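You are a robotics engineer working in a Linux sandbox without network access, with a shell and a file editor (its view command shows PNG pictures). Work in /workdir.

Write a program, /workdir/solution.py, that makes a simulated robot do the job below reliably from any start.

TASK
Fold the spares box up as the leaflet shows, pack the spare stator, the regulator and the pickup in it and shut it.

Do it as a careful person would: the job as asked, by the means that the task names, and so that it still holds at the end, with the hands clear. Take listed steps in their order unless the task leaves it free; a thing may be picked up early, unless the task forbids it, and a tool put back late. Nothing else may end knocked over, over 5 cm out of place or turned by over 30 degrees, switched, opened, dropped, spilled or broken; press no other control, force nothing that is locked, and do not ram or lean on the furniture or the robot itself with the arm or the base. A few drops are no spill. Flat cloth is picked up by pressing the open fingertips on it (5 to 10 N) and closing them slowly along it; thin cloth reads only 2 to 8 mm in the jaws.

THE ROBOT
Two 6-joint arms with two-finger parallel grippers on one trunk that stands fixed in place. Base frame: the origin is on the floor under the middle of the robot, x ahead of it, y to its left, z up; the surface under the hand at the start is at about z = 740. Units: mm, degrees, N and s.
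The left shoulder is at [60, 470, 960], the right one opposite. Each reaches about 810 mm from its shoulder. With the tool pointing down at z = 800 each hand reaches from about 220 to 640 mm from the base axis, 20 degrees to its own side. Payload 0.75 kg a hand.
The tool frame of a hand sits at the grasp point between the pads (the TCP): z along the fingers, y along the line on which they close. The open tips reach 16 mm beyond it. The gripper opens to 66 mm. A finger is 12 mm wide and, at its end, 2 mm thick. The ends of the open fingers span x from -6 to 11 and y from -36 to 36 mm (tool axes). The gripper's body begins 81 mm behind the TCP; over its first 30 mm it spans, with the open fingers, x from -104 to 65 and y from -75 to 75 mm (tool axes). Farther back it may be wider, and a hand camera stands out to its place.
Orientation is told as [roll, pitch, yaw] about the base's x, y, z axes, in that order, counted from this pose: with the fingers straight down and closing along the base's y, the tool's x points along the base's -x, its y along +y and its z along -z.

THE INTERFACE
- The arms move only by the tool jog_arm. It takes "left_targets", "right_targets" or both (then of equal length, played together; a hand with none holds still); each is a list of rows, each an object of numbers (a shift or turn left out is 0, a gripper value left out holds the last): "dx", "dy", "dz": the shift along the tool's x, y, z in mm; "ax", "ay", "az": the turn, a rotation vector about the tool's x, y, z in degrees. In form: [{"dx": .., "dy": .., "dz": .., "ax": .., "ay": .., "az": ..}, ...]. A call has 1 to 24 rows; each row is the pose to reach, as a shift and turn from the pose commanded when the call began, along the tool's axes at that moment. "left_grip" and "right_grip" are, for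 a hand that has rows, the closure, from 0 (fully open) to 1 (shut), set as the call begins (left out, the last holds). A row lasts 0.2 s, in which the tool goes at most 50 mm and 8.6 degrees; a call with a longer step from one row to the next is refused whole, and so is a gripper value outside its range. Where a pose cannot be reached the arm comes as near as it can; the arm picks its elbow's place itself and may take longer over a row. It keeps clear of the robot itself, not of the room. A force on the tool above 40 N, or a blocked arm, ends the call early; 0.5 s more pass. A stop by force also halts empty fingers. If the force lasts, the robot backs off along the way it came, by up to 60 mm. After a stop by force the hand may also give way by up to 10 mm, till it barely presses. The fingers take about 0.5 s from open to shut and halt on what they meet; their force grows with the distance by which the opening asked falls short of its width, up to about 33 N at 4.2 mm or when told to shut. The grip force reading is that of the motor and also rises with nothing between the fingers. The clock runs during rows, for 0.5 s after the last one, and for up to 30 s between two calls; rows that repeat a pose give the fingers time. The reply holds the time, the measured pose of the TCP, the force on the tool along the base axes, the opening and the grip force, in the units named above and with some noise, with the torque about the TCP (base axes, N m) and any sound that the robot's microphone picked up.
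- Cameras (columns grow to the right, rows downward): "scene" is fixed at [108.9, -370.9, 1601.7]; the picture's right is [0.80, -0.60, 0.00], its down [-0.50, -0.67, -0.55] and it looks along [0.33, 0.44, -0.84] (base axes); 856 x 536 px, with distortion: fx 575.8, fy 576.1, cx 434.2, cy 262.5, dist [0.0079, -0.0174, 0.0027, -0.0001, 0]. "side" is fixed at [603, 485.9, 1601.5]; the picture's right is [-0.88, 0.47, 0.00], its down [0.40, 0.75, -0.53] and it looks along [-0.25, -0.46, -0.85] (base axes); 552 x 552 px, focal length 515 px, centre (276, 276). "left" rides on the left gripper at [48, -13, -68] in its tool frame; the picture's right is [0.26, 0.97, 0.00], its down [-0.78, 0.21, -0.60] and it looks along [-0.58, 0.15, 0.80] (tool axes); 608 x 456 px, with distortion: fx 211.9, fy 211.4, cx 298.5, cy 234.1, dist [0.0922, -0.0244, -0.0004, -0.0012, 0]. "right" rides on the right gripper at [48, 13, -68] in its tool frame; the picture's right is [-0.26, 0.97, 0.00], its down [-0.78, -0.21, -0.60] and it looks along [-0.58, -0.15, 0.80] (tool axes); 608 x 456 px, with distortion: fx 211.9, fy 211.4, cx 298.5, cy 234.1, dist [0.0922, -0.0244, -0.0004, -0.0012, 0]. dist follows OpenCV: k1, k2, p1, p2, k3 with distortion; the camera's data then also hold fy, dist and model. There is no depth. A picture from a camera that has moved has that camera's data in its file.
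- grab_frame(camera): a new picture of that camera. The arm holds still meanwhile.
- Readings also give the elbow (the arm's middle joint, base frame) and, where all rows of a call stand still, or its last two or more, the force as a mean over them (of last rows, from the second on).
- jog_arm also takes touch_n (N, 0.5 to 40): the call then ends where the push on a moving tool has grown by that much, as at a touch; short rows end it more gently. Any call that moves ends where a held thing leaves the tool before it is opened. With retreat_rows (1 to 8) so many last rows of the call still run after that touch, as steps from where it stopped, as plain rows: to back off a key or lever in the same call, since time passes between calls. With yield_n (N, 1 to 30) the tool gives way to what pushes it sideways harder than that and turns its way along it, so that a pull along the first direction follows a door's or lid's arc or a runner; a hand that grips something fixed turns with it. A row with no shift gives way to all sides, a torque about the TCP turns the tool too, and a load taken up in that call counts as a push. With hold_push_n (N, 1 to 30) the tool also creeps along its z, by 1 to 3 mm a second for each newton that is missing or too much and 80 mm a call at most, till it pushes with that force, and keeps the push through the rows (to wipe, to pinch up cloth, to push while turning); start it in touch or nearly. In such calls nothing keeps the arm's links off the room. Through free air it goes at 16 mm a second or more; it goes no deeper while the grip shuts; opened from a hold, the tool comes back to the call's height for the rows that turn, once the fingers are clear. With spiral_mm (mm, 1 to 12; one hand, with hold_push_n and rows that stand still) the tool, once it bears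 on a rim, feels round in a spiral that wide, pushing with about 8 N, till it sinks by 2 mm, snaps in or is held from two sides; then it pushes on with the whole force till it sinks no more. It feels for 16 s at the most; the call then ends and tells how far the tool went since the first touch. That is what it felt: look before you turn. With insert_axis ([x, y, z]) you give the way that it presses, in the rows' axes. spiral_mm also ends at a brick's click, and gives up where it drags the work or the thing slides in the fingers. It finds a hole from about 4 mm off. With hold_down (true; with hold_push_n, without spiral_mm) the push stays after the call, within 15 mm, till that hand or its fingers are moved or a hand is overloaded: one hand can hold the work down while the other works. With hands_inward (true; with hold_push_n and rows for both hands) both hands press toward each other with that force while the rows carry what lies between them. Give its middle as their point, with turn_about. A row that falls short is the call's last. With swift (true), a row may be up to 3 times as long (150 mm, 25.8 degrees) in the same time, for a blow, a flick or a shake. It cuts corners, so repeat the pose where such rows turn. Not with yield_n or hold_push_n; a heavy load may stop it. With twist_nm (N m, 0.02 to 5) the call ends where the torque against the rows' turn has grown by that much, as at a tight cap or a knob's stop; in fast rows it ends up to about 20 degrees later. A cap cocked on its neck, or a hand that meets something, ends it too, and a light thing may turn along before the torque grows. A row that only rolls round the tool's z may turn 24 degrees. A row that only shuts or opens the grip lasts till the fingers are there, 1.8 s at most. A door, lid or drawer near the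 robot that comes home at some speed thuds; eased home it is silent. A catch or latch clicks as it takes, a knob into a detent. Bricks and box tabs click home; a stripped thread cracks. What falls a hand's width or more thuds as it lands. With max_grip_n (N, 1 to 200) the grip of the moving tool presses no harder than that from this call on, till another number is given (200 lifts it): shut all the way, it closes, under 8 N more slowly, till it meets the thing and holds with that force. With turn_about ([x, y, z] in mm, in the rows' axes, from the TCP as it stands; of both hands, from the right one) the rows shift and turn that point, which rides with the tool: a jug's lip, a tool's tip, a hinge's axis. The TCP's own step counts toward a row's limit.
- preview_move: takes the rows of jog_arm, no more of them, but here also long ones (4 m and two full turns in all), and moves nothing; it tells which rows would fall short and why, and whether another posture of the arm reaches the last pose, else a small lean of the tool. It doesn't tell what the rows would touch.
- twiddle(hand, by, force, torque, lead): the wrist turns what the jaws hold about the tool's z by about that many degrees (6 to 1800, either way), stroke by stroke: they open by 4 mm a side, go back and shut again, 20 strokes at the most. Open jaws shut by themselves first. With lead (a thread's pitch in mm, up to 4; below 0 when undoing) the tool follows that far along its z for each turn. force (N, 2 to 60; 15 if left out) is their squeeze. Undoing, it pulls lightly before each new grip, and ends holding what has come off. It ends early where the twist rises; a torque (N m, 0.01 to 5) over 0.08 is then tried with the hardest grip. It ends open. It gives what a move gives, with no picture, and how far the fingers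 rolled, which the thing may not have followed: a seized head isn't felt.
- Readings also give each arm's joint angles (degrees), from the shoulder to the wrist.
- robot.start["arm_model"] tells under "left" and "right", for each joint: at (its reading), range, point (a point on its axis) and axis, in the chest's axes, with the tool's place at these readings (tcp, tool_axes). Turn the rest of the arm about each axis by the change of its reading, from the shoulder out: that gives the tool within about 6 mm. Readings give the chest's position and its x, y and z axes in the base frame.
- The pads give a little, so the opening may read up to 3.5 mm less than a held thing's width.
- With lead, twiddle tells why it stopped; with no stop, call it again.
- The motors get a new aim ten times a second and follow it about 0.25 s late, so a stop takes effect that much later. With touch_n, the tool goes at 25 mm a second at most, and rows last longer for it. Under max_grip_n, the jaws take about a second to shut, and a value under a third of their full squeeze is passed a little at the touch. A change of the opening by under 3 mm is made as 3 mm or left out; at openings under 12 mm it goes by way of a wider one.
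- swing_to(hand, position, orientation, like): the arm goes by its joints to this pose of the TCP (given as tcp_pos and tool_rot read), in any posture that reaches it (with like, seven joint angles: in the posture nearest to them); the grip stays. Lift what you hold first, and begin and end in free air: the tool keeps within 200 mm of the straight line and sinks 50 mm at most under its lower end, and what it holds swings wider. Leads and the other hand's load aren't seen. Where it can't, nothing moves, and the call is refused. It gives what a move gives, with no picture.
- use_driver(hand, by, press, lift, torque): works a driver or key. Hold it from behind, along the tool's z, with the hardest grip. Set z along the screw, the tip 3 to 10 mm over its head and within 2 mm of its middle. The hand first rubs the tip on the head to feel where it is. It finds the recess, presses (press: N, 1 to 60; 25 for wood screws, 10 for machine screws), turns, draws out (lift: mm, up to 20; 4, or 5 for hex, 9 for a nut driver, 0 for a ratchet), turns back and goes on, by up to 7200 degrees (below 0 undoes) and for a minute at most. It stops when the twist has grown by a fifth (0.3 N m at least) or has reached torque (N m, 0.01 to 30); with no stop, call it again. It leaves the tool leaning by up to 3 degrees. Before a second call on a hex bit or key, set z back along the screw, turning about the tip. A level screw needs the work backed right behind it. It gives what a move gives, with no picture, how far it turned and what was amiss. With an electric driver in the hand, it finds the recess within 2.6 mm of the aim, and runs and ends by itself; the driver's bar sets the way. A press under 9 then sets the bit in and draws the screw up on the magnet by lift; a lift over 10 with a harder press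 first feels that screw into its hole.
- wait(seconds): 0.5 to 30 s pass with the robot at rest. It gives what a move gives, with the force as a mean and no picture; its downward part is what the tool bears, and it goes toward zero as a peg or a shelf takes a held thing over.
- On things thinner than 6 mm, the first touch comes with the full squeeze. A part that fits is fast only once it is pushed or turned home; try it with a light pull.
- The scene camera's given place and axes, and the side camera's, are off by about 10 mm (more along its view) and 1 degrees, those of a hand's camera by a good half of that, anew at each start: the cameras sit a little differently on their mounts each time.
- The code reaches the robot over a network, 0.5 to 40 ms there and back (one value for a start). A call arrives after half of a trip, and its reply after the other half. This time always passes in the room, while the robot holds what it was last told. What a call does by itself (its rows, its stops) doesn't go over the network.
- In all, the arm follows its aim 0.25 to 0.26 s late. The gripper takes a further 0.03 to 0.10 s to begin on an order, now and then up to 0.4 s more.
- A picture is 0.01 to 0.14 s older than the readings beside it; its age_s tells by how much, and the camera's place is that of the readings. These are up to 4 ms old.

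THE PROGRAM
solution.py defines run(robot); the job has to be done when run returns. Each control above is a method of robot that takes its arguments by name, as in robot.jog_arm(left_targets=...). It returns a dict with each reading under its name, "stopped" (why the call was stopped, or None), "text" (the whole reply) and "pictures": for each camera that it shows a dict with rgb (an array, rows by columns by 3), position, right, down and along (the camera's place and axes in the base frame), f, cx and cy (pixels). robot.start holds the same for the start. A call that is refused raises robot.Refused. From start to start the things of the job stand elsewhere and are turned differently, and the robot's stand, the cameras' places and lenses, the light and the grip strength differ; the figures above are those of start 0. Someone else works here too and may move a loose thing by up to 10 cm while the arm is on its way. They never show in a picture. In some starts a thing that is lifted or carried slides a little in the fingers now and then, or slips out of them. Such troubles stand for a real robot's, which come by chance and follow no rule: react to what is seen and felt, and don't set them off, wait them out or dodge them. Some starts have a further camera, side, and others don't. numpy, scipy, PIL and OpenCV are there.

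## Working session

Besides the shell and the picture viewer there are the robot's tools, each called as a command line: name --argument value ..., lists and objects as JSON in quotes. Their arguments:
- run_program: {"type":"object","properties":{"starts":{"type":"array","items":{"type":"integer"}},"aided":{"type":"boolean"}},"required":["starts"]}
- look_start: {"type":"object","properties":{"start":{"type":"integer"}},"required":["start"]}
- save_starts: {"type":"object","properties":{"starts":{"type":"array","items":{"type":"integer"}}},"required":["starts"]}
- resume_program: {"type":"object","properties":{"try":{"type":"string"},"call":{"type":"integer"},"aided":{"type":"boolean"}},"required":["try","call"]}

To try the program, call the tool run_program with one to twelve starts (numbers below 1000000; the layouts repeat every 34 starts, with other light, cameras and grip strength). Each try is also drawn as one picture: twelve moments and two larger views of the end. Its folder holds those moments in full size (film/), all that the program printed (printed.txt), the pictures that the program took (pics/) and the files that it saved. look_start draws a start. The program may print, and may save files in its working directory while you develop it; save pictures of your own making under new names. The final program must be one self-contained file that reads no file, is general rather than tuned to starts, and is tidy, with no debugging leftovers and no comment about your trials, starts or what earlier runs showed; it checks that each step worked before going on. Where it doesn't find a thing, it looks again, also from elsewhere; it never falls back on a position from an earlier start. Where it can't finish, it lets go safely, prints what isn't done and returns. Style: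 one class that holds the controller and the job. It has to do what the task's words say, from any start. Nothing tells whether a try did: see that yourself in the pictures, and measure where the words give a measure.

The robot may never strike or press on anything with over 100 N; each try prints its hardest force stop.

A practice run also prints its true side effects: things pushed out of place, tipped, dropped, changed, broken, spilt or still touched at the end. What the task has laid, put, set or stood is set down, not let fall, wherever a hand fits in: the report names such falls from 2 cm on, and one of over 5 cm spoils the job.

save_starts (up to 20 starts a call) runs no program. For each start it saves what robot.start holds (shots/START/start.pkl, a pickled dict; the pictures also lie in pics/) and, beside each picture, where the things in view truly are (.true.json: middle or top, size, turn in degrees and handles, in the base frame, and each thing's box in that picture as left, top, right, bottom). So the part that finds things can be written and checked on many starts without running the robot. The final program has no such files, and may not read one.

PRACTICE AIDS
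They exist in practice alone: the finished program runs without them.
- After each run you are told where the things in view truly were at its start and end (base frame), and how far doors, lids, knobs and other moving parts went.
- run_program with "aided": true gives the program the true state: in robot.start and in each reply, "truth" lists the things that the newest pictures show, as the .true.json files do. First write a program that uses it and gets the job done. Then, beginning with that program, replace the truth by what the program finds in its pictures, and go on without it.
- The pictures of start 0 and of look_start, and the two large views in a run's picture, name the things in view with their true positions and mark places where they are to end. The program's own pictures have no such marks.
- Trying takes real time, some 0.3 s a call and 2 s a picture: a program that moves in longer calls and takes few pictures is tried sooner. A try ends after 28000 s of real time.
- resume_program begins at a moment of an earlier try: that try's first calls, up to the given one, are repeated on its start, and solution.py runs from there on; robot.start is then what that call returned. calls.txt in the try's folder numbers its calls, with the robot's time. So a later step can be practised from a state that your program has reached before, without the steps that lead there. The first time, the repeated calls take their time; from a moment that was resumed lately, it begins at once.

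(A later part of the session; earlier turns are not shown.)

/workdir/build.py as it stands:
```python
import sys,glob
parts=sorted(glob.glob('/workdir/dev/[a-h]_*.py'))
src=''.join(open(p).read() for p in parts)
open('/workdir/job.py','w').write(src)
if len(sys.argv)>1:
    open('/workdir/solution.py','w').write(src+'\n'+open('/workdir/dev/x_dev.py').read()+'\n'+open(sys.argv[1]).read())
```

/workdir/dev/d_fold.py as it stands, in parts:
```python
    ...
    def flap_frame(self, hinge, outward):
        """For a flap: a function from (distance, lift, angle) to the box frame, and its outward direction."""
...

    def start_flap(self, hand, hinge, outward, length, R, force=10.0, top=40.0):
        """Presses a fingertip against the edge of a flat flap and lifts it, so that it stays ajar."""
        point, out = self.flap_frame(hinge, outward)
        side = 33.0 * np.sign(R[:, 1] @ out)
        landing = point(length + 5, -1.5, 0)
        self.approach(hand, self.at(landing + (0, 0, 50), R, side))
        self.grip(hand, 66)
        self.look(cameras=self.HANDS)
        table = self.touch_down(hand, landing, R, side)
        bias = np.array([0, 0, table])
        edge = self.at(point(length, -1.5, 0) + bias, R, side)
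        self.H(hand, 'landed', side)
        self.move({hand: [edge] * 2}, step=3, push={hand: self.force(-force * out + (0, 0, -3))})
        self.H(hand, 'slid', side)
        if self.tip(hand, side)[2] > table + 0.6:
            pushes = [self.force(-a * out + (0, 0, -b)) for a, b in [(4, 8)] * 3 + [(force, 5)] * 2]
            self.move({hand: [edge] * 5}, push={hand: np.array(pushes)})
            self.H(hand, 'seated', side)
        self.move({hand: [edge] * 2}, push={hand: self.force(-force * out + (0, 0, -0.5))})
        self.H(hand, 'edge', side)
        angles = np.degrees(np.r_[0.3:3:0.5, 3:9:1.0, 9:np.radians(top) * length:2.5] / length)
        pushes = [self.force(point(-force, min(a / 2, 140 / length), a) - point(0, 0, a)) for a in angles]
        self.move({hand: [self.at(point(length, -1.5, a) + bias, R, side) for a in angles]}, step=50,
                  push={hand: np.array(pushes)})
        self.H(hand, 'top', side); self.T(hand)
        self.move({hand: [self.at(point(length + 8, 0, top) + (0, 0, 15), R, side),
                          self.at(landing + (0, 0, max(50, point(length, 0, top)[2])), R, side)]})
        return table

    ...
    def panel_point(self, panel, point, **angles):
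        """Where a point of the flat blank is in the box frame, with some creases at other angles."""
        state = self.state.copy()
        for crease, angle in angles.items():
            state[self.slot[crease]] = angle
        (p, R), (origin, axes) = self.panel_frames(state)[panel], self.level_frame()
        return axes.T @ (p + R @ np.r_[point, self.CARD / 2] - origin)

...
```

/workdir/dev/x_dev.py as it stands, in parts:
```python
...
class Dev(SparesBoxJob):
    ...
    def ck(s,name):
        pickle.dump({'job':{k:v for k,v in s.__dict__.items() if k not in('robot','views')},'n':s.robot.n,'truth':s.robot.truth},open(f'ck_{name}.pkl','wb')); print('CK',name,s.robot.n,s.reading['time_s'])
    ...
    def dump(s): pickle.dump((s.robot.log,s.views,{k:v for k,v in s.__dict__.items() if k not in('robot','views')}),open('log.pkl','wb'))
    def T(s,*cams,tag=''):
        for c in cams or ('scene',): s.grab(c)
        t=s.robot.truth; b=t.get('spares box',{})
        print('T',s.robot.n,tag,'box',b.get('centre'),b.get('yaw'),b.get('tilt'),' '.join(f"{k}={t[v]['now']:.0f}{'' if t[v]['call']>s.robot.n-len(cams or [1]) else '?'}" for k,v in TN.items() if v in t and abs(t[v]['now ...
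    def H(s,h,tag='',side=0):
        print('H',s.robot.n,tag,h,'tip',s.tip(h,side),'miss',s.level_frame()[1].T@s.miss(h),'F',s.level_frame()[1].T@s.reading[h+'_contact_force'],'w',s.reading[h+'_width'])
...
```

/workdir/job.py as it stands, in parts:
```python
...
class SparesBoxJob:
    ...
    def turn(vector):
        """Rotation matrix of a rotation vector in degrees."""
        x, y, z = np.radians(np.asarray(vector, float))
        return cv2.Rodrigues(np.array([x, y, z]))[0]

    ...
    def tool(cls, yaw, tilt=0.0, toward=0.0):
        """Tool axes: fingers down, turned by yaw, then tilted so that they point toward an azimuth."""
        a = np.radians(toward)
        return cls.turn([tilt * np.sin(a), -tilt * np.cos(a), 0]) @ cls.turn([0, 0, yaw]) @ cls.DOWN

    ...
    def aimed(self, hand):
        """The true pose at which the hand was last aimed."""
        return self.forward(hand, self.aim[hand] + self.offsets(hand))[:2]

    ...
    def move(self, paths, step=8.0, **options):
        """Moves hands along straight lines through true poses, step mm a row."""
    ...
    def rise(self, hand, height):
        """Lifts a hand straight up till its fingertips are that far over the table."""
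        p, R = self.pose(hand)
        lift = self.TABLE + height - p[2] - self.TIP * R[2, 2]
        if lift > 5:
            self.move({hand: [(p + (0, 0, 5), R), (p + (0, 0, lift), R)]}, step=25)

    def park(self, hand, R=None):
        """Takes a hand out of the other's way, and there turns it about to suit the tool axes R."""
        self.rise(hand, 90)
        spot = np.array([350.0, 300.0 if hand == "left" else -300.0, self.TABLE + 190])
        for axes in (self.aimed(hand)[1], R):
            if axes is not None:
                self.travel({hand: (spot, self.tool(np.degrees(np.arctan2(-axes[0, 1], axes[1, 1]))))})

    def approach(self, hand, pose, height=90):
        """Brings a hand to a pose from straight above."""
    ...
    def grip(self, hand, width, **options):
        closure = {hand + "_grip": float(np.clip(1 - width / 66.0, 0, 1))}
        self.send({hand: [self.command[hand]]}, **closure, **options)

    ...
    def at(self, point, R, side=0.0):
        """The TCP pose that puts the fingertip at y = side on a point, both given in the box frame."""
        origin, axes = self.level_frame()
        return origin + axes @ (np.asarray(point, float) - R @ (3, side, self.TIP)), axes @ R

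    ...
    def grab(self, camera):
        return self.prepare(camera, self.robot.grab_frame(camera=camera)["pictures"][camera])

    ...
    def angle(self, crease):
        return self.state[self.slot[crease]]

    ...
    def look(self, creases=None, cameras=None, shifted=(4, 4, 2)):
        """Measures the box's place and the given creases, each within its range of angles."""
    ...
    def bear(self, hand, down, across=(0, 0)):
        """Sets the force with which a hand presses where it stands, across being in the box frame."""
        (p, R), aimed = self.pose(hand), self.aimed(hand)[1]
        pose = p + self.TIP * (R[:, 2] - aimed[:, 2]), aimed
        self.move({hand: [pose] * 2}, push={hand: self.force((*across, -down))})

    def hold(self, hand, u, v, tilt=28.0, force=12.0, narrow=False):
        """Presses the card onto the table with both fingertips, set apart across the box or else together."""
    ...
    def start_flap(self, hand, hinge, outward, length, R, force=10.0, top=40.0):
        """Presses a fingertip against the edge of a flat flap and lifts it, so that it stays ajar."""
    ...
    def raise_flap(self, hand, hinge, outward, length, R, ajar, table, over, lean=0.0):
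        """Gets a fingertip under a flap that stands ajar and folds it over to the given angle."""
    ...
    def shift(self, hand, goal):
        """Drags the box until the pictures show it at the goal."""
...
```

```bash
cd /workdir; cat > dev/e14.py <<'EOF'
def run(robot):
    j=Dev(robot,'/workdir/runs/037_start5/ck_wing+.pkl')
    try:
        s=-1; name='wing-'
        j.park('left'); j.shift('right',(400,-78,3))
        j.bear('right',20,(2*s,3))
        R=j.turn([-22,0,0])@j.tool(90,7,90+90*s)
        z=j.start_flap('left',(91.8*s,205),90-90*s,44,j.turn([0,0,7*s])@R,9,45)
        j.look({name:(0,40)})
        assert j.angle(name)>3.5
        j.raise_flap('left',(91.8*s,205),90-90*s,43.2,R,j.angle(name),z,162)
        j.rise('left',90); j.look({name:(50,110)}); j.ck(name)
        j.park('left'); j.rise('right',100); j.grip('right',66)
        for n in ('spare stator','regulator','pickup'):
            c=np.array(j.robot.truth[n]['centre']); print(j.robot.truth[n])
            j.approach('right',(np.r_[c[:2]+(10,0),800],j.tool(0))); j.grab('right')
        j.hold('right',0,5,22,15); j.ck('hold7')
        z=j.start_flap('left',(0,76.8),90,195.8,j.tool(0,16,-90),6,40)
        j.rise('left',150); j.look({'back':(0,30),'lid':(0,30)}); j.ck('lidajar')
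    finally: j.dump()
EOF
python3 build.py dev/e14.py
```

```text
(no output)
```

resume_program --try "037_start5" --call 508 --aided true

```text
start 5: the program ran to its end; ended at 767 s after 98 calls; force stops 0; side effects: kit box is still touched; picture: runs/039_start5/film.png
truly, at the start (base frame, mm): spares box middle [319.0, 71.0, 741.0], turned 8.0 degrees; spare stator middle [540.0, -284.0, 753.0], turned 108.0 degrees; spares box inside top [318.0, 73.0, 743.0], turned 8.0 degrees; regulator middle [420.0, -217.0, 751.0], turned -24.0 degrees; pickup middle [379.0, -342.0, 750.0], turned 74.0 degrees; spares box inner wall middle [340.0, -87.0, 741.0], turned to -0.0 degrees (shut 90.0, open 0.0); spares box front wall middle [332.0, -31.0, 741.0], turned to -0.0 degrees (shut 90.0, open 0.0); spares box wall top middle [336.0, -59.0, 741.0], turned to -0.0 degrees (shut 90.0, open 0.0); spares box left front ear middle [211.0, -47.0, 741.0], turned to -0.0 degrees (shut 90.0, open 0.0); spares box left side middle [198.0, 55.0, 741.0], turned to -0.0 degrees (shut 90.0, open 0.0); spares box back wall middle [305.0, 172.0, 741.0], turned to -0.0 degrees (shut 90.0, open 0.0); spares box right front ear middle [453.0, -15.0, 741.0], turned to -0.0 degrees (shut 90.0, open 0.0); spares box right side middle [440.0, 87.0, 741.0], turned to 0.0 degrees (shut 90.0, open 0.0); spares box left back ear middle [184.0, 156.0, 741.0], turned to 0.0 degrees (shut 90.0, open 0.0); spares box right back ear middle [426.0, 188.0, 741.0], turned to 0.0 degrees (shut 90.0, open 0.0); spares box lid middle [292.0, 268.0, 741.0], turned to 0.0 degrees (shut 90.0, open 0.0)
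truly, at the end (base frame, mm): spares box middle [400.0, -77.0, 741.0], turned 3.0 degrees; spare stator middle [540.0, -284.0, 753.0], turned 108.0 degrees; spares box inside top [400.0, -75.0, 743.0], turned 3.0 degrees; regulator middle [420.0, -217.0, 751.0], turned -24.0 degrees; pickup middle [379.0, -342.0, 750.0], turned 74.0 degrees; spares box inner wall middle [404.0, -146.0, 769.0], turned to 99.2 degrees (shut 90.0, open 0.0); spares box front wall middle [404.0, -154.0, 767.0], turned to 89.5 degrees (shut 90.0, open 0.0); spares box wall top middle [404.0, -150.0, 793.0], turned to 79.9 degrees (shut 90.0, open 0.0); spares box left side middle [303.0, -82.0, 767.0], turned to 88.7 degrees (shut 90.0, open 0.0); spares box right side middle [496.0, -71.0, 767.0], turned to 89.7 degrees (shut 90.0, open 0.0); spares box left back ear middle [327.0, -7.0, 768.0], turned to 88.9 degrees (shut 90.0, open 0.0); spares box right back ear middle [464.0, 1.0, 767.0], turned to 88.5 degrees (shut 90.0, open 0.0); spares box right front ear middle [471.0, -146.0, 767.0], turned to 89.6 degrees (shut 90.0, open 0.0); spares box back wall middle [394.0, 25.0, 742.0], turned to 2.0 degrees (shut 90.0, open 0.0); spares box lid flap middle [385.0, 190.0, 782.0], turned to 87.3 degrees (shut 90.0, open 0.0); spares box lid middle [389.0, 122.0, 752.0], turned to 5.4 degrees (shut 90.0, open 0.0)
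truly, parts that move: spares box inner wall turns from 90 (shut) to 0 (open) degrees: -0 at the start, -0 to 99.2 on the way, 99.2 at the end; spares box front wall turns from 90 (shut) to 0 (open) degrees: -0 at the start, -0 to 89.5 on the way, 89.5 at the end; spares box wall top turns from 90 (shut) to 0 (open) degrees: -0 at the start, -0 to 79.9 on the way, 79.9 at the end; spares box left front ear turns from 90 (shut) to 0 (open) degrees: -0 at the start, -0 to -0 on the way, -0 at the end; spares box left side turns from 90 (shut) to 0 (open) degrees: -0 at the start, -0 to 88.7 on the way, 88.7 at the end; spares box back wall turns from 90 (shut) to 0 (open) degrees: -0 at the start, -0.2 to 21.2 on the way, 2 at the end; spares box right front ear turns from 90 (shut) to 0 (open) degrees: -0 at the start, -0 to 89.6 on the way, 89.6 at the end; spares box right side turns from 90 (shut) to 0 (open) degrees: 0 at the start, 0 to 89.8 on the way, 89.7 at the end
id left tip [-134.8  207.8    2.7] miss [-1.2 -2.9 -0. ] F [-16.6   6.6  11.8] w 65.9
H 538 edge left tip [-134.8  207.8    2.7] miss [-1.2 -2.5 -0.1] F [-15.    7.7   9.4] w 66.1
H 539 top left tip [-122.9  208.3   31.7] miss [-1.6 -3.6  1.9] F [-10.6  -0.9   1.1] w 65.9
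T 540  box [398.0, -76.0, 742.0] 3.0 0 side-=89 side+=90 front ear-=90? front ear+=90? back ear-=89 back ear+=88 front=90 top=80 inner=99 wing-=44 wing+=86 flap=87
L 545 557 0.7 [401.  -79.1   2.2] [398.0, -76.0] 3.0 wing-=17/17.0
H 551 under left tip [-133.3  200.6    2.8] miss [0.9 0.1 0.8] F [-9.3  3.3  4.1] w 65.9
   ! 552 ['left'] {'hands': 8}
H 552 78 left tip [-96.9 198.6  30.9] miss [-3.5  0.  -0.8] F [-7.7  2.8  3.3] w 65.9
T 553  box [398.0, -76.0, 742.0] 3.0 0 side-=89 side+=90 front ear-=90? front ear+=90? back ear-=89 back ear+=88 front=90? top=80 inner=99 wing-=85 wing+=86 flap=87
   ! 554 ['left'] {'hands': 0}
H 554 8 165 r=32 left tip [-61.8 205.3  14. ] miss [-0.2 -0.3  2.1] F [-3.   0.5  4.5] w 24.3
T 555  box [398.0, -76.0, 742.0] 3.0 0 side-=89 side+=90 front ear-=90? front ear+=90? back ear-=89 back ear+=88 front=90? top=80 inner=99 wing-=164 wing+=86 flap=87
   ! 556 ['left'] {'hands': 0}
L 562 550 0.7 [400.8 -78.9   2.1] [398.0, -76.0] 3.0 wing-=85/84.9
CK wing- 562 695.2
{'name': 'spare stator', 'centre': [540.0, -284.0, 753.0], 'size': [80.0, 80.0, 26.0], 'yaw': 108.0, 'tilt': 0, 'foot_top_z': [740.0, 766.0], 'call': 565}
{'name': 'regulator', 'centre': [420.0, -217.0, 751.0], 'size': [56.0, 58.0, 22.0], 'yaw': -24.0, 'tilt': 0, 'foot_top_z': [740.0, 761.0], 'call': 570}
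{'name': 'pickup', 'centre': [379.0, -342.0, 750.0], 'size': [54.0, 22.0, 21.0], 'yaw': 74.0, 'tilt': 0, 'foot_top_z': [740.0, 761.0], 'call': 574}
   ! 586 ['right'] {'card': 9}
   ! 587 ['right'] {'card': 10}
CK hold7 587 736.7
L 592 153 0.7 [402.  -78.1   2.4] [399.0, -75.0] 3.0 
H 594 landed left tip [ -0.5 280.1   0.4] miss [ 0.  -0.6  0.7] F [-0.4  0.7  8.2] w 65.8
H 595 slid left tip [ -3.8 270.9   0.8] miss [ 2.8  1.6 -0.9] F [-4.4 11.8  7.4] w 65.9
H 596 edge left tip [ -3.9 270.7   0.8] miss [ 2.9  1.7 -0.8] F [-4.9 13.   3.1] w 65.9
H 599 top left tip [ -6.7 220.1 124.9] miss [6.3 7.5 0.6] F [-1.8  2.8 -1.1] w 65.9
T 600  box [400.0, -77.0, 741.0] 3.0 0 side-=89 side+=90 front ear-=90? front ear+=90? back ear-=89 back ear+=88 front=90 top=80 inner=99 back=21 lid=26 wing-=85 wing+=86? flap=87
L 606 601 0.65 [402.6 -80.    2.5] [400.0, -77.0] 3.0 back=0/2.0 lid=8/5.4
CK lidajar 606 766.8
```

```bash
cd /workdir; ls runs/039_start5/pics | tail -32 | tr '\n' ' '; cat mont.py
```

```text
613_left.json 613_left.png 615_left.json 615_left.png 619_left.json 619_left.png 620_right.json 620_right.png 621_scene.json 621_scene.png 622_side.json 622_side.png 630_right.json 630_right.png 634_right.json 634_right.png 638_right.json 638_right.png 652_left.json 652_left.png 653_right.json 653_right.png 661_left.json 661_left.png 664_left.json 664_left.png 665_right.json 665_right.png 666_scene.json 666_scene.png 667_side.json 667_side.png import sys,cv2,numpy as np,glob,os
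def mont(files,out,cols=3,w=600,crop=None):
    ims=[]
    for f in files:
        im=cv2.imread(f)
        if crop: im=im[crop[1]:crop[3],crop[0]:crop[2]]
        im=cv2.resize(im,(w,int(im.shape[0]*w/im.shape[1])),interpolation=cv2.INTER_CUBIC if w>im.shape[1] else cv2.INTER_AREA)
        cv2.putText(im,os.path.basename(f)[:-4],(5,22),0,.7,(0,0,255),2); ims.append(im)
    rows=[]
    for j in range(0,len(ims),cols):
        r=ims[j:j+cols]; H=max(i.shape[0] for i in r)
        r=[np.vstack([i,np.zeros((H-i.shape[0],w,3),np.uint8)]) for i in r]
        while len(r)<cols: r.append(np.zeros((H,w,3),np.uint8))
        rows.append(np.hstack(r))
    cv2.imwrite(out,np.vstack(rows))
if __name__=='__main__':
    a=sys.argv[1:]; cols=3;w=600;crop=None
    while a[0].startswith('-'):
        if a[0]=='-c': cols=int(a[1])
        if a[0]=='-w': w=int(a[1])
        if a[0]=='-k': crop=[int(x) for x in a[1].split(',')]
        a=a[2:]
    mont(a,'m.png',cols,w,crop)
```

```bash
cd /workdir; P=runs/039_start5/pics; python3 mont.py -c 2 -w 800 $P/630_right.png $P/634_right.png $P/638_right.png $P/666_scene.png
```

```text
(no output)
```

View /workdir/m.png

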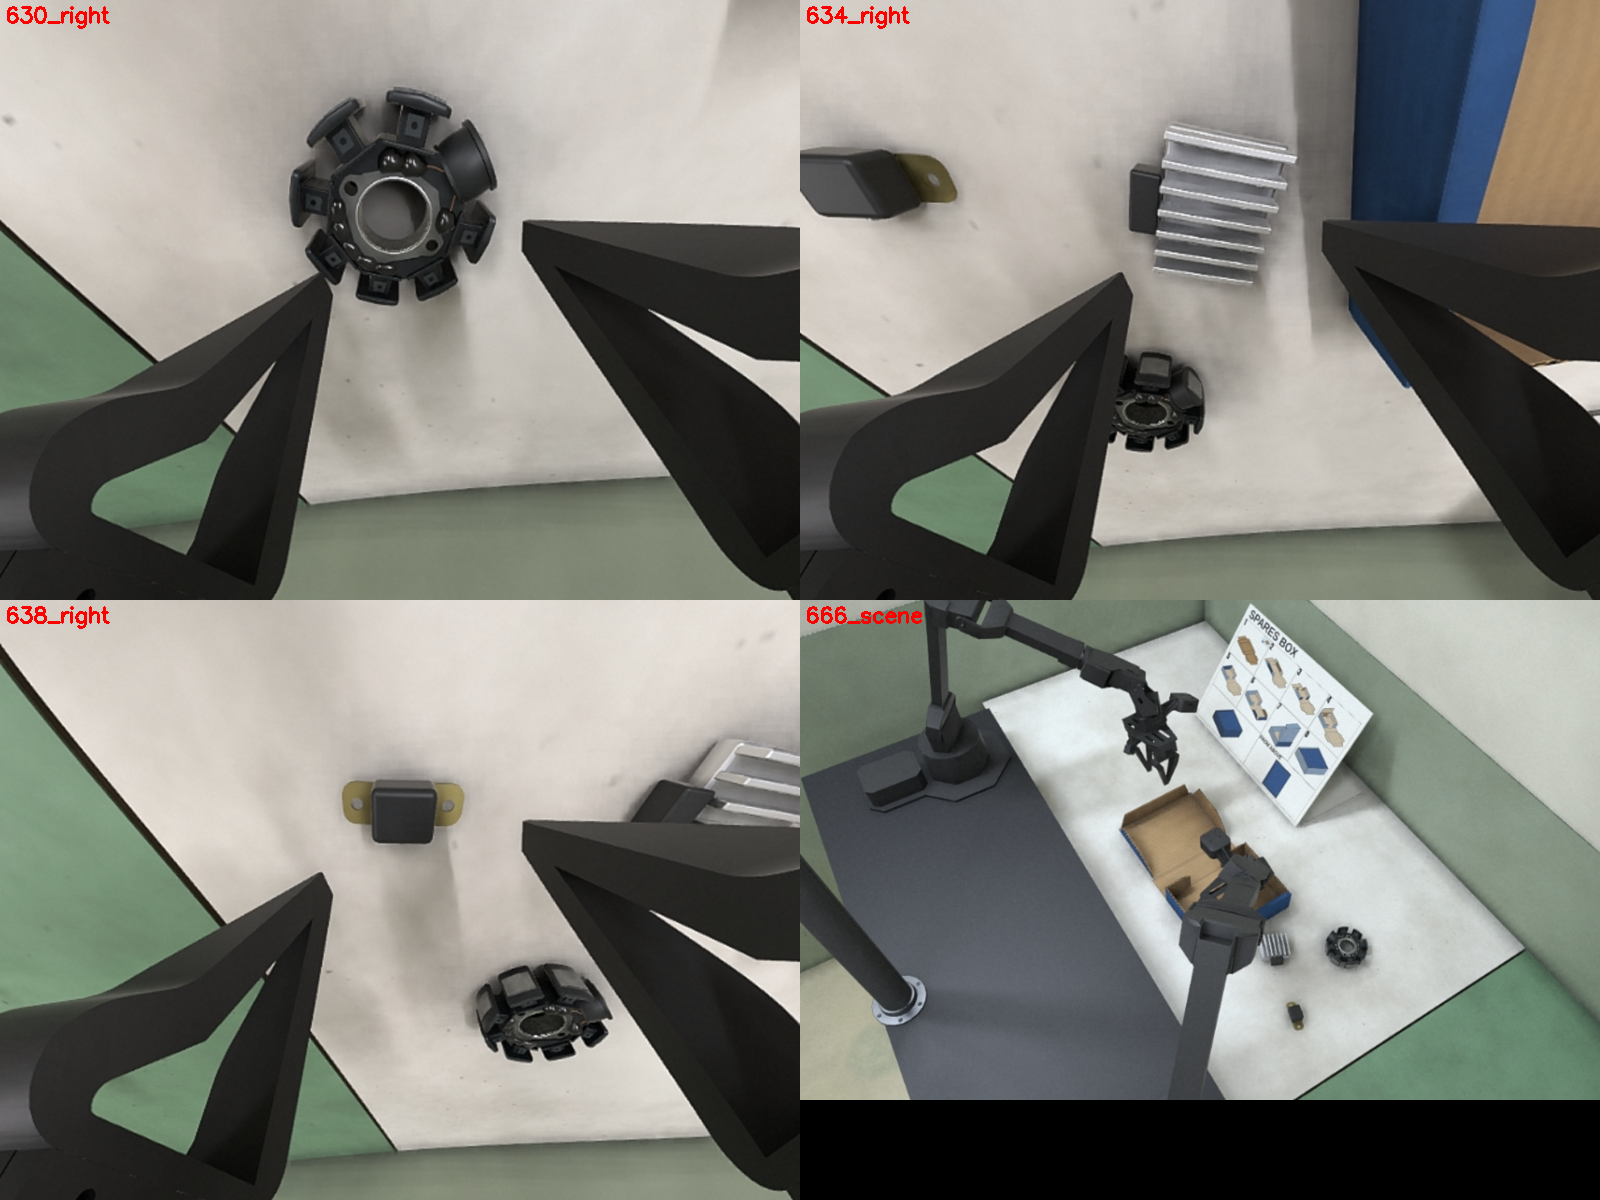

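```bash
cd /workdir; python3 - <<'EOF'
import re
p='dev/d_fold.py'; s=open(p).read()
s=s.replace("def start_flap(self, hand, hinge, outward, length, R, force=10.0, top=40.0):","def start_flap(self, hand, hinge, outward, length, R, force=10.0, top=40.0, curl=0.0):")
s=s.replace("""        self.move({hand: [self.at(point(length, -1.5, a) + bias, R, side) for a in angles]}, step=50,
                  push={hand: np.array(pushes)})""","""        self.move({hand: [self.at(point(length - curl * (a / top) ** 2, -1.5, a) + bias, R, side) for a in angles]},
                  step=50, push={hand: np.array(pushes)})""")
s=s.replace("np.r_[0.3:3:0.5, 3:9:1.0, 9:np.radians(top) * length:2.5]","np.r_[0.3:3:0.5, 3:9:1.0, 9:np.radians(top) * length:max(2.5, length / 30)]")
s+='''
    def lid_pose(self, back, lid, distance, tilt=45.0):
        """The pose in which the shut fingertips touch the outside of the lid, that far from its crease."""
        R = self.tool(-90, tilt, -90)
        point = self.panel_point("lid" if distance > 0 else "back", (0, 127.7 + distance), back=back, lid=lid)
        if back + lid < 60:
            end = self.panel_point("lid", (0, 271.1), back=back, lid=lid)
            point = end - min(143.4 - distance, end[2] - 16) * np.array([0, 0.5, 0.87])
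        return self.at(point + 9 * R[:, 0], R)

    def raise_back(self, hand):
        """Gets the fingertips under the lid, lifts it and pushes the back wall upright."""
        back, lid = self.angle("back"), self.angle("lid")
        p, R = self.lid_pose(back, lid, 113)
        self.approach(hand, (p + self.force((0, 45, 0)), R))
        self.grip(hand, 0)
        turns = np.linspace(0, 100 - back - lid, 20)
        self.move({hand: [self.lid_pose(back + 0.55 * a, lid + 0.45 * a, 113) for a in turns]}, step=12)
        self.H(hand, 'up'); self.T('scene')
        steps = np.linspace((back + 0.55 * turns[-1], lid + 0.45 * turns[-1], 113), (76, 24, -8), 12)
        self.move({hand: [self.lid_pose(*step) for step in steps]}, step=12)
        self.H(hand, 'down'); self.T('scene')
        for force in (5, 9, 12):
            self.move({hand: [self.lid_pose(90, 0, -8)] * 2}, step=4, push={hand: self.force((0, -force, 0))})
            self.H(hand, force); self.T('scene')
        p, R = self.aimed(hand)
        self.move({hand: [(p + self.force((0, 60, 0)), R), (p + self.force((0, 150, 30)), R)]}, step=12)
'''
open(p,'w').write(s)
p='dev/x_dev.py'; s=open(p).read()
s=s.replace("""if v in t and abs(t[v]['now'])>.5))""","""if v in t and abs(t[v]['now'])>.5 and s.changed(k,t[v]['now'])))
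    def changed(s,k,a):
        d=s.__dict__.setdefault('shown',{}); c=abs(d.get(k,0)-a)>1.5
        if c: d[k]=a
        return c""")
open(p,'w').write(s)
EOF
cat > dev/e15.py <<'EOF'
def run(robot):
    j=Dev(robot,'/workdir/runs/039_start5/ck_wing-.pkl')
    try:
        j.hold('right',0,-2,21,16,narrow=True); j.bear('right',16,(0,2)); j.ck('hold7')
        z=j.start_flap('left',(0,76.8),90,195.8,j.tool(0,16,-90),6,58,10)
        j.look({'back':(0,30),'lid':(0,30)}); j.ck('lidajar')
        j.raise_back('left')
        j.look({'back':(20,70),'lid':(0,50)}); j.ck('backup')
    finally: j.dump()
EOF
python3 build.py dev/e15.py
```

```text
(no output)
```

resume_program --try "039_start5" --call 562 --aided true

```text
start 5: the program crashed; ended at 760 s after 38 calls; force stops 0; side effects: kit box is still touched; kit box lid is still touched; picture: runs/040_start5/film.png
truly, at the start (base frame, mm): spares box middle [319.0, 71.0, 741.0], turned 8.0 degrees; spare stator middle [540.0, -284.0, 753.0], turned 108.0 degrees; spares box inside top [318.0, 73.0, 743.0], turned 8.0 degrees; regulator middle [420.0, -217.0, 751.0], turned -24.0 degrees; pickup middle [379.0, -342.0, 750.0], turned 74.0 degrees; spares box inner wall middle [340.0, -87.0, 741.0], turned to -0.0 degrees (shut 90.0, open 0.0); spares box front wall middle [332.0, -31.0, 741.0], turned to -0.0 degrees (shut 90.0, open 0.0); spares box wall top middle [336.0, -59.0, 741.0], turned to -0.0 degrees (shut 90.0, open 0.0); spares box left front ear middle [211.0, -47.0, 741.0], turned to -0.0 degrees (shut 90.0, open 0.0); spares box left side middle [198.0, 55.0, 741.0], turned to -0.0 degrees (shut 90.0, open 0.0); spares box back wall middle [305.0, 172.0, 741.0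], turned to -0.0 degrees (shut 90.0, open 0.0); spares box right front ear middle [453.0, -15.0, 741.0], turned to -0.0 degrees (shut 90.0, open 0.0); spares box right side middle [440.0, 87.0, 741.0], turned to 0.0 degrees (shut 90.0, open 0.0); spares box left back ear middle [184.0, 156.0, 741.0], turned to 0.0 degrees (shut 90.0, open 0.0); spares box right back ear middle [426.0, 188.0, 741.0], turned to 0.0 degrees (shut 90.0, open 0.0); spares box lid middle [292.0, 268.0, 741.0], turned to 0.0 degrees (shut 90.0, open 0.0)
truly, at the end (base frame, mm): spares box middle [403.0, -84.0, 741.0], turned -1.0 degrees; spare stator middle [540.0, -284.0, 753.0], turned 108.0 degrees; spares box inside top [403.0, -82.0, 743.0], turned -1.0 degrees; regulator middle [420.0, -217.0, 751.0], turned -24.0 degrees; pickup middle [379.0, -342.0, 750.0], turned 74.0 degrees; spares box lid middle [405.0, 32.0, 818.0], turned to 92.6 degrees (shut 90.0, open 0.0); spares box inner wall middle [402.0, -153.0, 769.0], turned to 99.1 degrees (shut 90.0, open 0.0); spares box back wall middle [404.0, 18.0, 745.0], turned to 7.0 degrees (shut 90.0, open 0.0); spares box front wall middle [402.0, -160.0, 767.0], turned to 89.5 degrees (shut 90.0, open 0.0); spares box wall top middle [402.0, -157.0, 793.0], turned to 79.9 degrees (shut 90.0, open 0.0); spares box right back ear middle [472.0, -11.0, 767.0], turned to 89.6 degrees (shut 90.0, open 0.0); spares box right lid wing middle [498.0, 11.0, 818.0], turned to 85.6 degrees (shut 90.0, open 0.0); spares box right front ear middle [470.0, -158.0, 767.0], turned to 89.6 degrees (shut 90.0, open 0.0); spares box right side middle [500.0, -85.0, 767.0], turned to 89.7 degrees (shut 90.0, open 0.0); spares box left side middle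 [306.0, -83.0, 767.0], turned to 88.7 degrees (shut 90.0, open 0.0); spares box left back ear middle [336.0, -10.0, 768.0], turned to 89.8 degrees (shut 90.0, open 0.0)
truly, parts that move: spares box inner wall turns from 90 (shut) to 0 (open) degrees: -0 at the start, -0 to 99.2 on the way, 99.1 at the end; spares box front wall turns from 90 (shut) to 0 (open) degrees: -0 at the start, -0 to 89.5 on the way, 89.5 at the end; spares box wall top turns from 90 (shut) to 0 (open) degrees: -0 at the start, -0 to 79.9 on the way, 79.9 at the end; spares box left front ear turns from 90 (shut) to 0 (open) degrees: -0 at the start, -0 to -0 on the way, -0 at the end; spares box left side turns from 90 (shut) to 0 (open) degrees: -0 at the start, -0 to 88.7 on the way, 88.7 at the end; spares box back wall turns from 90 (shut) to 0 (open) degrees: -0 at the start, -0.2 to 14.9 on the way, 7 at the end; spares box right front ear turns from 90 (shut) to 0 (open) degrees: -0 at the start, -0 to 89.6 on the way, 89.6 at the end; spares box right side turns from 90 (shut) to 0 (open) degrees: 0 at the start, 0 to 89.8 on the way, 89.7 at the end
[ -0.7 279.4   0.4] miss [-0.1  0.4 -0.3] F [-4.8  3.6 13.3] w 65.6
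H 580 slid left tip [ -3.3 270.7   0.8] miss [ 2.3  1.7 -0.7] F [-4.  12.1  7.5] w 65.9
H 581 edge left tip [ -3.4 270.6   0.7] miss [ 2.4  1.8 -0.7] F [-3.1 12.2  3.7] w 65.9
H 583 top left tip [ -9.2 177.4 148.5] miss [8.7 4.5 6.9] F [-2.4  5.2 -0.1] w 65.8
T 584  box [398.0, -76.0, 741.0] 3.0 0 side-=89 side+=90 front ear-=90? front ear+=90? back ear-=89 back ear+=88 front=90 top=80 inner=99 back=15 lid=54 wing-=85 wing+=86? flap=87
L 589 629 0.63 [401.5 -79.7   2.2] [399.0, -76.0] 3.0 back=0/0.1 lid=15/15.6
CK lidajar 589 737.0
H 594 up left tip [ -2.5 100.9 142. ] miss [ 2.6 -2.7  1.7] F [-3.  6.  1.] w 0.0
T 595  box [399.0, -75.0, 741.0] 3.0 0 back=12 lid=93
H 596 down left tip [ 27.6 126.2  29.9] miss [-27.7 -32.6   6.9] F [-2.7 24.1  6.4] w 0.0
T 597  box [399.0, -77.0, 741.0] 2.0 0 back ear-=91 back ear+=91 back=13
H 598 5 left tip [ 39.2 117.7  37. ] miss [-39.3 -34.6   1. ] F [-2.7 30.   9.1] w 0.0
T 599  box [402.0, -82.0, 741.0] 0.0 0 
   # 600 ['stops so far: 1', 'stopped in row 2 (left hand): the arm was blocked (hand on something outside); the commanded pose is now the measured one']
Traceback (most recent call last):
  File "solution.py", line 1029, in run
    j.raise_back('left')
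    ~~~~~~~~~~~~^^^^^^^^
  File "solution.py", line 919, in raise_back
    self.move({hand: [self.lid_pose(90, 0, -8)] * 2}, step=4, push={hand: self.force((0, -force, 0))})
    ~~~~~~~~~^^^^^^^^^^^^^^^^^^^^^^^^^^^^^^^^^^^^^^^^^^^^^^^^^^^^^^^^^^^^^^^^^^^^^^^^^^^^^^^^^^^^^^^^^
  File "solution.py", line 252, in move
    self.drive(courses, **options)
    ~~~~~~~~~~^^^^^^^^^^^^^^^^^^^^
  File "solution.py", line 1021, in drive
    return super().drive(courses,*a,**k)
           ~~~~~~~~~~~~~^^^^^^^^^^^^^^^^
  File "solution.py", line 215, in drive
    self.send({hand: poses[first:first + 24] for hand, poses in rows.items()}, **options)
    ~~~~~~~~~^^^^^^^^^^^^^^^^^^^^^^^^^^^^^^^^^^^^^^^^^^^^^^^^^^^^^^^^^^^^^^^^^^^^^^^^^^^^
  File "solution.py", line 197, in send
    raise self.Setback(reply["stopped"] or "a pose was out of reach")
<run_path>.SparesBoxJob.Setback: stopped in row 2 (left hand): the arm was blocked (hand on something outside); the commanded pose is now the measured one
```

```bash
cd /workdir; python3 - <<'EOF'
p='dev/d_fold.py'; s=open(p).read()
s=s.replace(", top=40.0, curl=0.0):",", top=40.0):")
s=s.replace("""        self.move({hand: [self.at(point(length - curl * (a / top) ** 2, -1.5, a) + bias, R, side) for a in angles]},
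                  step=50, push={hand: np.array(pushes)})""","""        self.move({hand: [self.at(point(length, -1.5, a) + bias, R, side) for a in angles]}, step=50,
                  push={hand: np.array(pushes)})""")
s=s[:s.index("    def lid_pose")]
s+='''    def raise_back(self, hand, table):
        """Lifts the lid out of the way with the shut fingers and pushes the back wall upright."""
        R = self.tool(0, 40, -90)
        lid, wall = self.flap_frame((0, 127.7), 90)[0], self.flap_frame((0, 76.8), 90)[0]
        flank = np.array([0, 0.29, 0.96])

        def pose(point):
            return self.at(np.add(point, (0, 0, table)), R, -2)

        ajar = self.angle("back") + self.angle("lid")
        self.approach(hand, pose(lid(145, 0, ajar) - 22 * flank + (0, 25, 0)))
        self.grip(hand, 0)
        path = [lid(143, 0, a) - 22 * flank for a in np.arange(ajar, 73, 5)] + [lid(121, 0, a) for a in (80, 90, 100)]
        self.move({hand: [pose(point) for point in path]}, step=15, push={hand: self.force((0, -1, 0))})
        self.H(hand, 'up'); self.T('scene')
        self.move({hand: [pose(point) for point in ((0, 121, 45), (0, 133, 18), (0, 135, 5))]}, step=12)
        self.H(hand, 'down'); self.T('scene')
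        self.move({hand: [pose((0, 127, 3))] * 2}, step=3, push={hand: self.force((0, -6, 0))})
        self.H(hand, 'under'); self.T('scene')
        for a in np.arange(12, 93, 10):
            self.move({hand: [pose(wall(52, -1.5, a) - 8 * flank)]}, step=4, push={hand: self.force((0, -7, 2 * (a < 50)))})
            self.H(hand, a); self.T('scene')
        p, R = self.aimed(hand)
        self.move({hand: [(p + self.force((0, 60, 0)), R), (p + self.force((0, 150, 30)), R)]}, step=12)
'''
open(p,'w').write(s)
EOF
cat > dev/e15.py <<'EOF'
def run(robot):
    j=Dev(robot,'/workdir/runs/040_start5/ck_lidajar.pkl')
    try:
        j.raise_back('left',0.4)
        j.look({'back':(20,70),'lid':(0,60)}); j.ck('backup')
    finally: j.dump()
EOF
python3 build.py dev/e15.py
```

```text
(no output)
```

resume_program --try "040_start5" --call 589 --aided true

```text
start 5: the program ran to its end; ended at 766 s after 32 calls; force stops 0; side effects: kit box is still touched; picture: runs/041_start5/film.png
truly, at the start (base frame, mm): spares box middle [319.0, 71.0, 741.0], turned 8.0 degrees; spare stator middle [540.0, -284.0, 753.0], turned 108.0 degrees; spares box inside top [318.0, 73.0, 743.0], turned 8.0 degrees; regulator middle [420.0, -217.0, 751.0], turned -24.0 degrees; pickup middle [379.0, -342.0, 750.0], turned 74.0 degrees; spares box inner wall middle [340.0, -87.0, 741.0], turned to -0.0 degrees (shut 90.0, open 0.0); spares box front wall middle [332.0, -31.0, 741.0], turned to -0.0 degrees (shut 90.0, open 0.0); spares box wall top middle [336.0, -59.0, 741.0], turned to -0.0 degrees (shut 90.0, open 0.0); spares box left front ear middle [211.0, -47.0, 741.0], turned to -0.0 degrees (shut 90.0, open 0.0); spares box left side middle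 [198.0, 55.0, 741.0], turned to -0.0 degrees (shut 90.0, open 0.0); spares box back wall middle [305.0, 172.0, 741.0], turned to -0.0 degrees (shut 90.0, open 0.0); spares box right front ear middle [453.0, -15.0, 741.0], turned to -0.0 degrees (shut 90.0, open 0.0); spares box right side middle [440.0, 87.0, 741.0], turned to 0.0 degrees (shut 90.0, open 0.0); spares box left back ear middle [184.0, 156.0, 741.0], turned to 0.0 degrees (shut 90.0, open 0.0); spares box right back ear middle [426.0, 188.0, 741.0], turned to 0.0 degrees (shut 90.0, open 0.0); spares box lid middle [292.0, 268.0, 741.0], turned to 0.0 degrees (shut 90.0, open 0.0)
truly, at the end (base frame, mm): spares box middle [380.0, -41.0, 741.0], turned 1.0 degrees; spare stator middle [540.0, -284.0, 753.0], turned 108.0 degrees; spares box inside top [380.0, -40.0, 743.0], turned 1.0 degrees; regulator middle [420.0, -217.0, 751.0], turned -24.0 degrees; pickup middle [379.0, -342.0, 750.0], turned 74.0 degrees; spares box inner wall middle [381.0, -111.0, 769.0], turned to 99.1 degrees (shut 90.0, open 0.0); spares box front wall middle [381.0, -118.0, 767.0], turned to 89.5 degrees (shut 90.0, open 0.0); spares box wall top middle [381.0, -115.0, 793.0], turned to 79.9 degrees (shut 90.0, open 0.0); spares box lid middle [377.0, 72.0, 848.0], turned to 46.0 degrees (shut 90.0, open 0.0); spares box right side middle [476.0, -39.0, 767.0], turned to 89.5 degrees (shut 90.0, open 0.0); spares box left side middle [283.0, -44.0, 767.0], turned to 88.6 degrees (shut 90.0, open 0.0); spares box right back ear middle [446.0, 34.0, 767.0], turned to 89.2 degrees (shut 90.0, open 0.0); spares box back wall middle [377.0, 54.0, 759.0], turned to 43.8 degrees (shut 90.0, open 0.0); spares box left back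 ear middle [309.0, 31.0, 768.0], turned to 89.2 degrees (shut 90.0, open 0.0); spares box right lid wing middle [471.0, 55.0, 852.0], turned to 85.7 degrees (shut 90.0, open 0.0); spares box lid flap middle [377.0, 51.0, 921.0], turned to 87.6 degrees (shut 90.0, open 0.0)
truly, parts that move: spares box inner wall turns from 90 (shut) to 0 (open) degrees: -0 at the start, -0 to 99.2 on the way, 99.1 at the end; spares box front wall turns from 90 (shut) to 0 (open) degrees: -0 at the start, -0 to 89.5 on the way, 89.5 at the end; spares box wall top turns from 90 (shut) to 0 (open) degrees: -0 at the start, -0 to 79.9 on the way, 79.9 at the end; spares box left front ear turns from 90 (shut) to 0 (open) degrees: -0 at the start, -0 to -0 on the way, -0 at the end; spares box left side turns from 90 (shut) to 0 (open) degrees: -0 at the start, -0 to 88.7 on the way, 88.6 at the end; spares box back wall turns from 90 (shut) to 0 (open) degrees: -0 at the start, -0.2 to 90.9 on the way, 43.8 at the end; spares box right front ear turns from 90 (shut) to 0 (open) degrees: -0 at the start, -0 to -0 on the way, -0 at the end; spares box right side turns from 90 (shut) to 0 (open) degrees: 0 at the start, 0 to 89.7 on the way, 89.5 at the end
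H 593 up left tip [ -5.8 104.4 115.1] miss [5.7 3.8 4.7] F [-2.1  8.1  1.5] w 0.0
T 594  box [399.0, -76.0, 741.0] 3.0 0 back=12 lid=92
   ! 595 ['left'] {'card': -1}
H 595 down left tip [ -4.1 134.1   1.1] miss [4.  2.5 2.9] F [-1.7  3.7  6.7] w 0.0
T 596  box [399.0, -76.0, 741.0] 3.0 0 back=4 lid=84
   ! 597 ['left'] {'card': -1}
H 597 under left tip [ -5.  128.7   1. ] miss [ 4.9 -0.1  1. ] F [-11.8  26.5  15.7] w 0.0
T 598  box [399.0, -76.0, 741.0] 3.0 0 lid=86
   ! 599 ['left'] {'card': -1}
H 599 12 left tip [ -4.5 128.2   1.1] miss [ 4.4 -1.1  1.2] F [-10.8  27.4  12.9] w 0.0
T 600  box [399.0, -76.0, 741.0] 3.0 0 
   ! 601 ['left'] {'card': 0}
H 601 22 left tip [ -4.  127.6   2.7] miss [ 3.9 -2.9  8.3] F [-4.  17.9 -2.3] w 0.0
T 602  box [400.0, -77.0, 741.0] 3.0 0 back=7 lid=83
   ! 603 ['left'] {'card': 0}
H 603 32 left tip [ -2.3 124.7  11.6] miss [ 2.2 -3.9  7.7] F [-5.4 19.6 -1. ] w 0.0
T 604  box [401.0, -78.0, 741.0] 2.0 0 back=17 lid=73
   ! 605 ['left'] {'card': 8}
H 605 42 left tip [ -1.1 103.4  38.8] miss [  1.   12.2 -12.2] F [1.7 6.3 1.6] w 0.0
T 606  box [401.0, -79.0, 741.0] 2.0 0 back=57 lid=50
H 607 52 left tip [-7.6 94.  41.8] miss [ 7.5 15.2 -8.8] F [ 0.2  5.7 -1.9] w 0.0
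T 608  box [401.0, -79.0, 741.0] 2.0 0 back=69
H 609 62 left tip [-10.7  86.3  46.8] miss [10.6 15.5 -8.7] F [-1.4  5.2 -1.1] w 0.0
T 610  box [401.0, -79.0, 741.0] 2.0 0 back=79 lid=44
H 611 72 left tip [-12.   81.   42.6] miss [11.9 12.5 -0.7] F [-2.9  7.8  2.6] w 0.0
T 612  box [401.0, -79.0, 741.0] 2.0 0 back=85 lid=36 flap=91
H 613 82 left tip [-11.8  77.1  42.2] miss [11.7  7.7  2. ] F [-6.3 18.   6.7] w 0.0
T 614  box [401.0, -79.0, 741.0] 2.0 0 back ear-=91 back ear+=91 back=90 lid=28 flap=95
H 615 92 left tip [-8.4 74.9 39.4] miss [8.3 0.8 5.5] F [-9.6 23.1  7. ] w 0.0
T 616  box [402.0, -80.0, 741.0] 2.0 0 back ear-=102 back ear+=102
   ! 617 ['left'] {'card': 1}
L 621 114 0.18 [387.3 -64.1   0.7] [380.0, -41.0] 1.0 back=53/43.8 lid=29/46.0
CK backup 621 765.8
```

```bash
cd /workdir; P=runs/041_start5/pics; ls $P | grep png | tail -9 | tr '\n' ' '; python3 mont.py -c 2 -w 700 -k 280,100,660,460 $(ls $P/*scene.png | tail -5 | sed -n '1p;3,5p')
```

```text
673_scene.png 675_scene.png 677_scene.png 679_scene.png 681_scene.png 683_left.png 684_right.png 685_scene.png 686_side.png 
```

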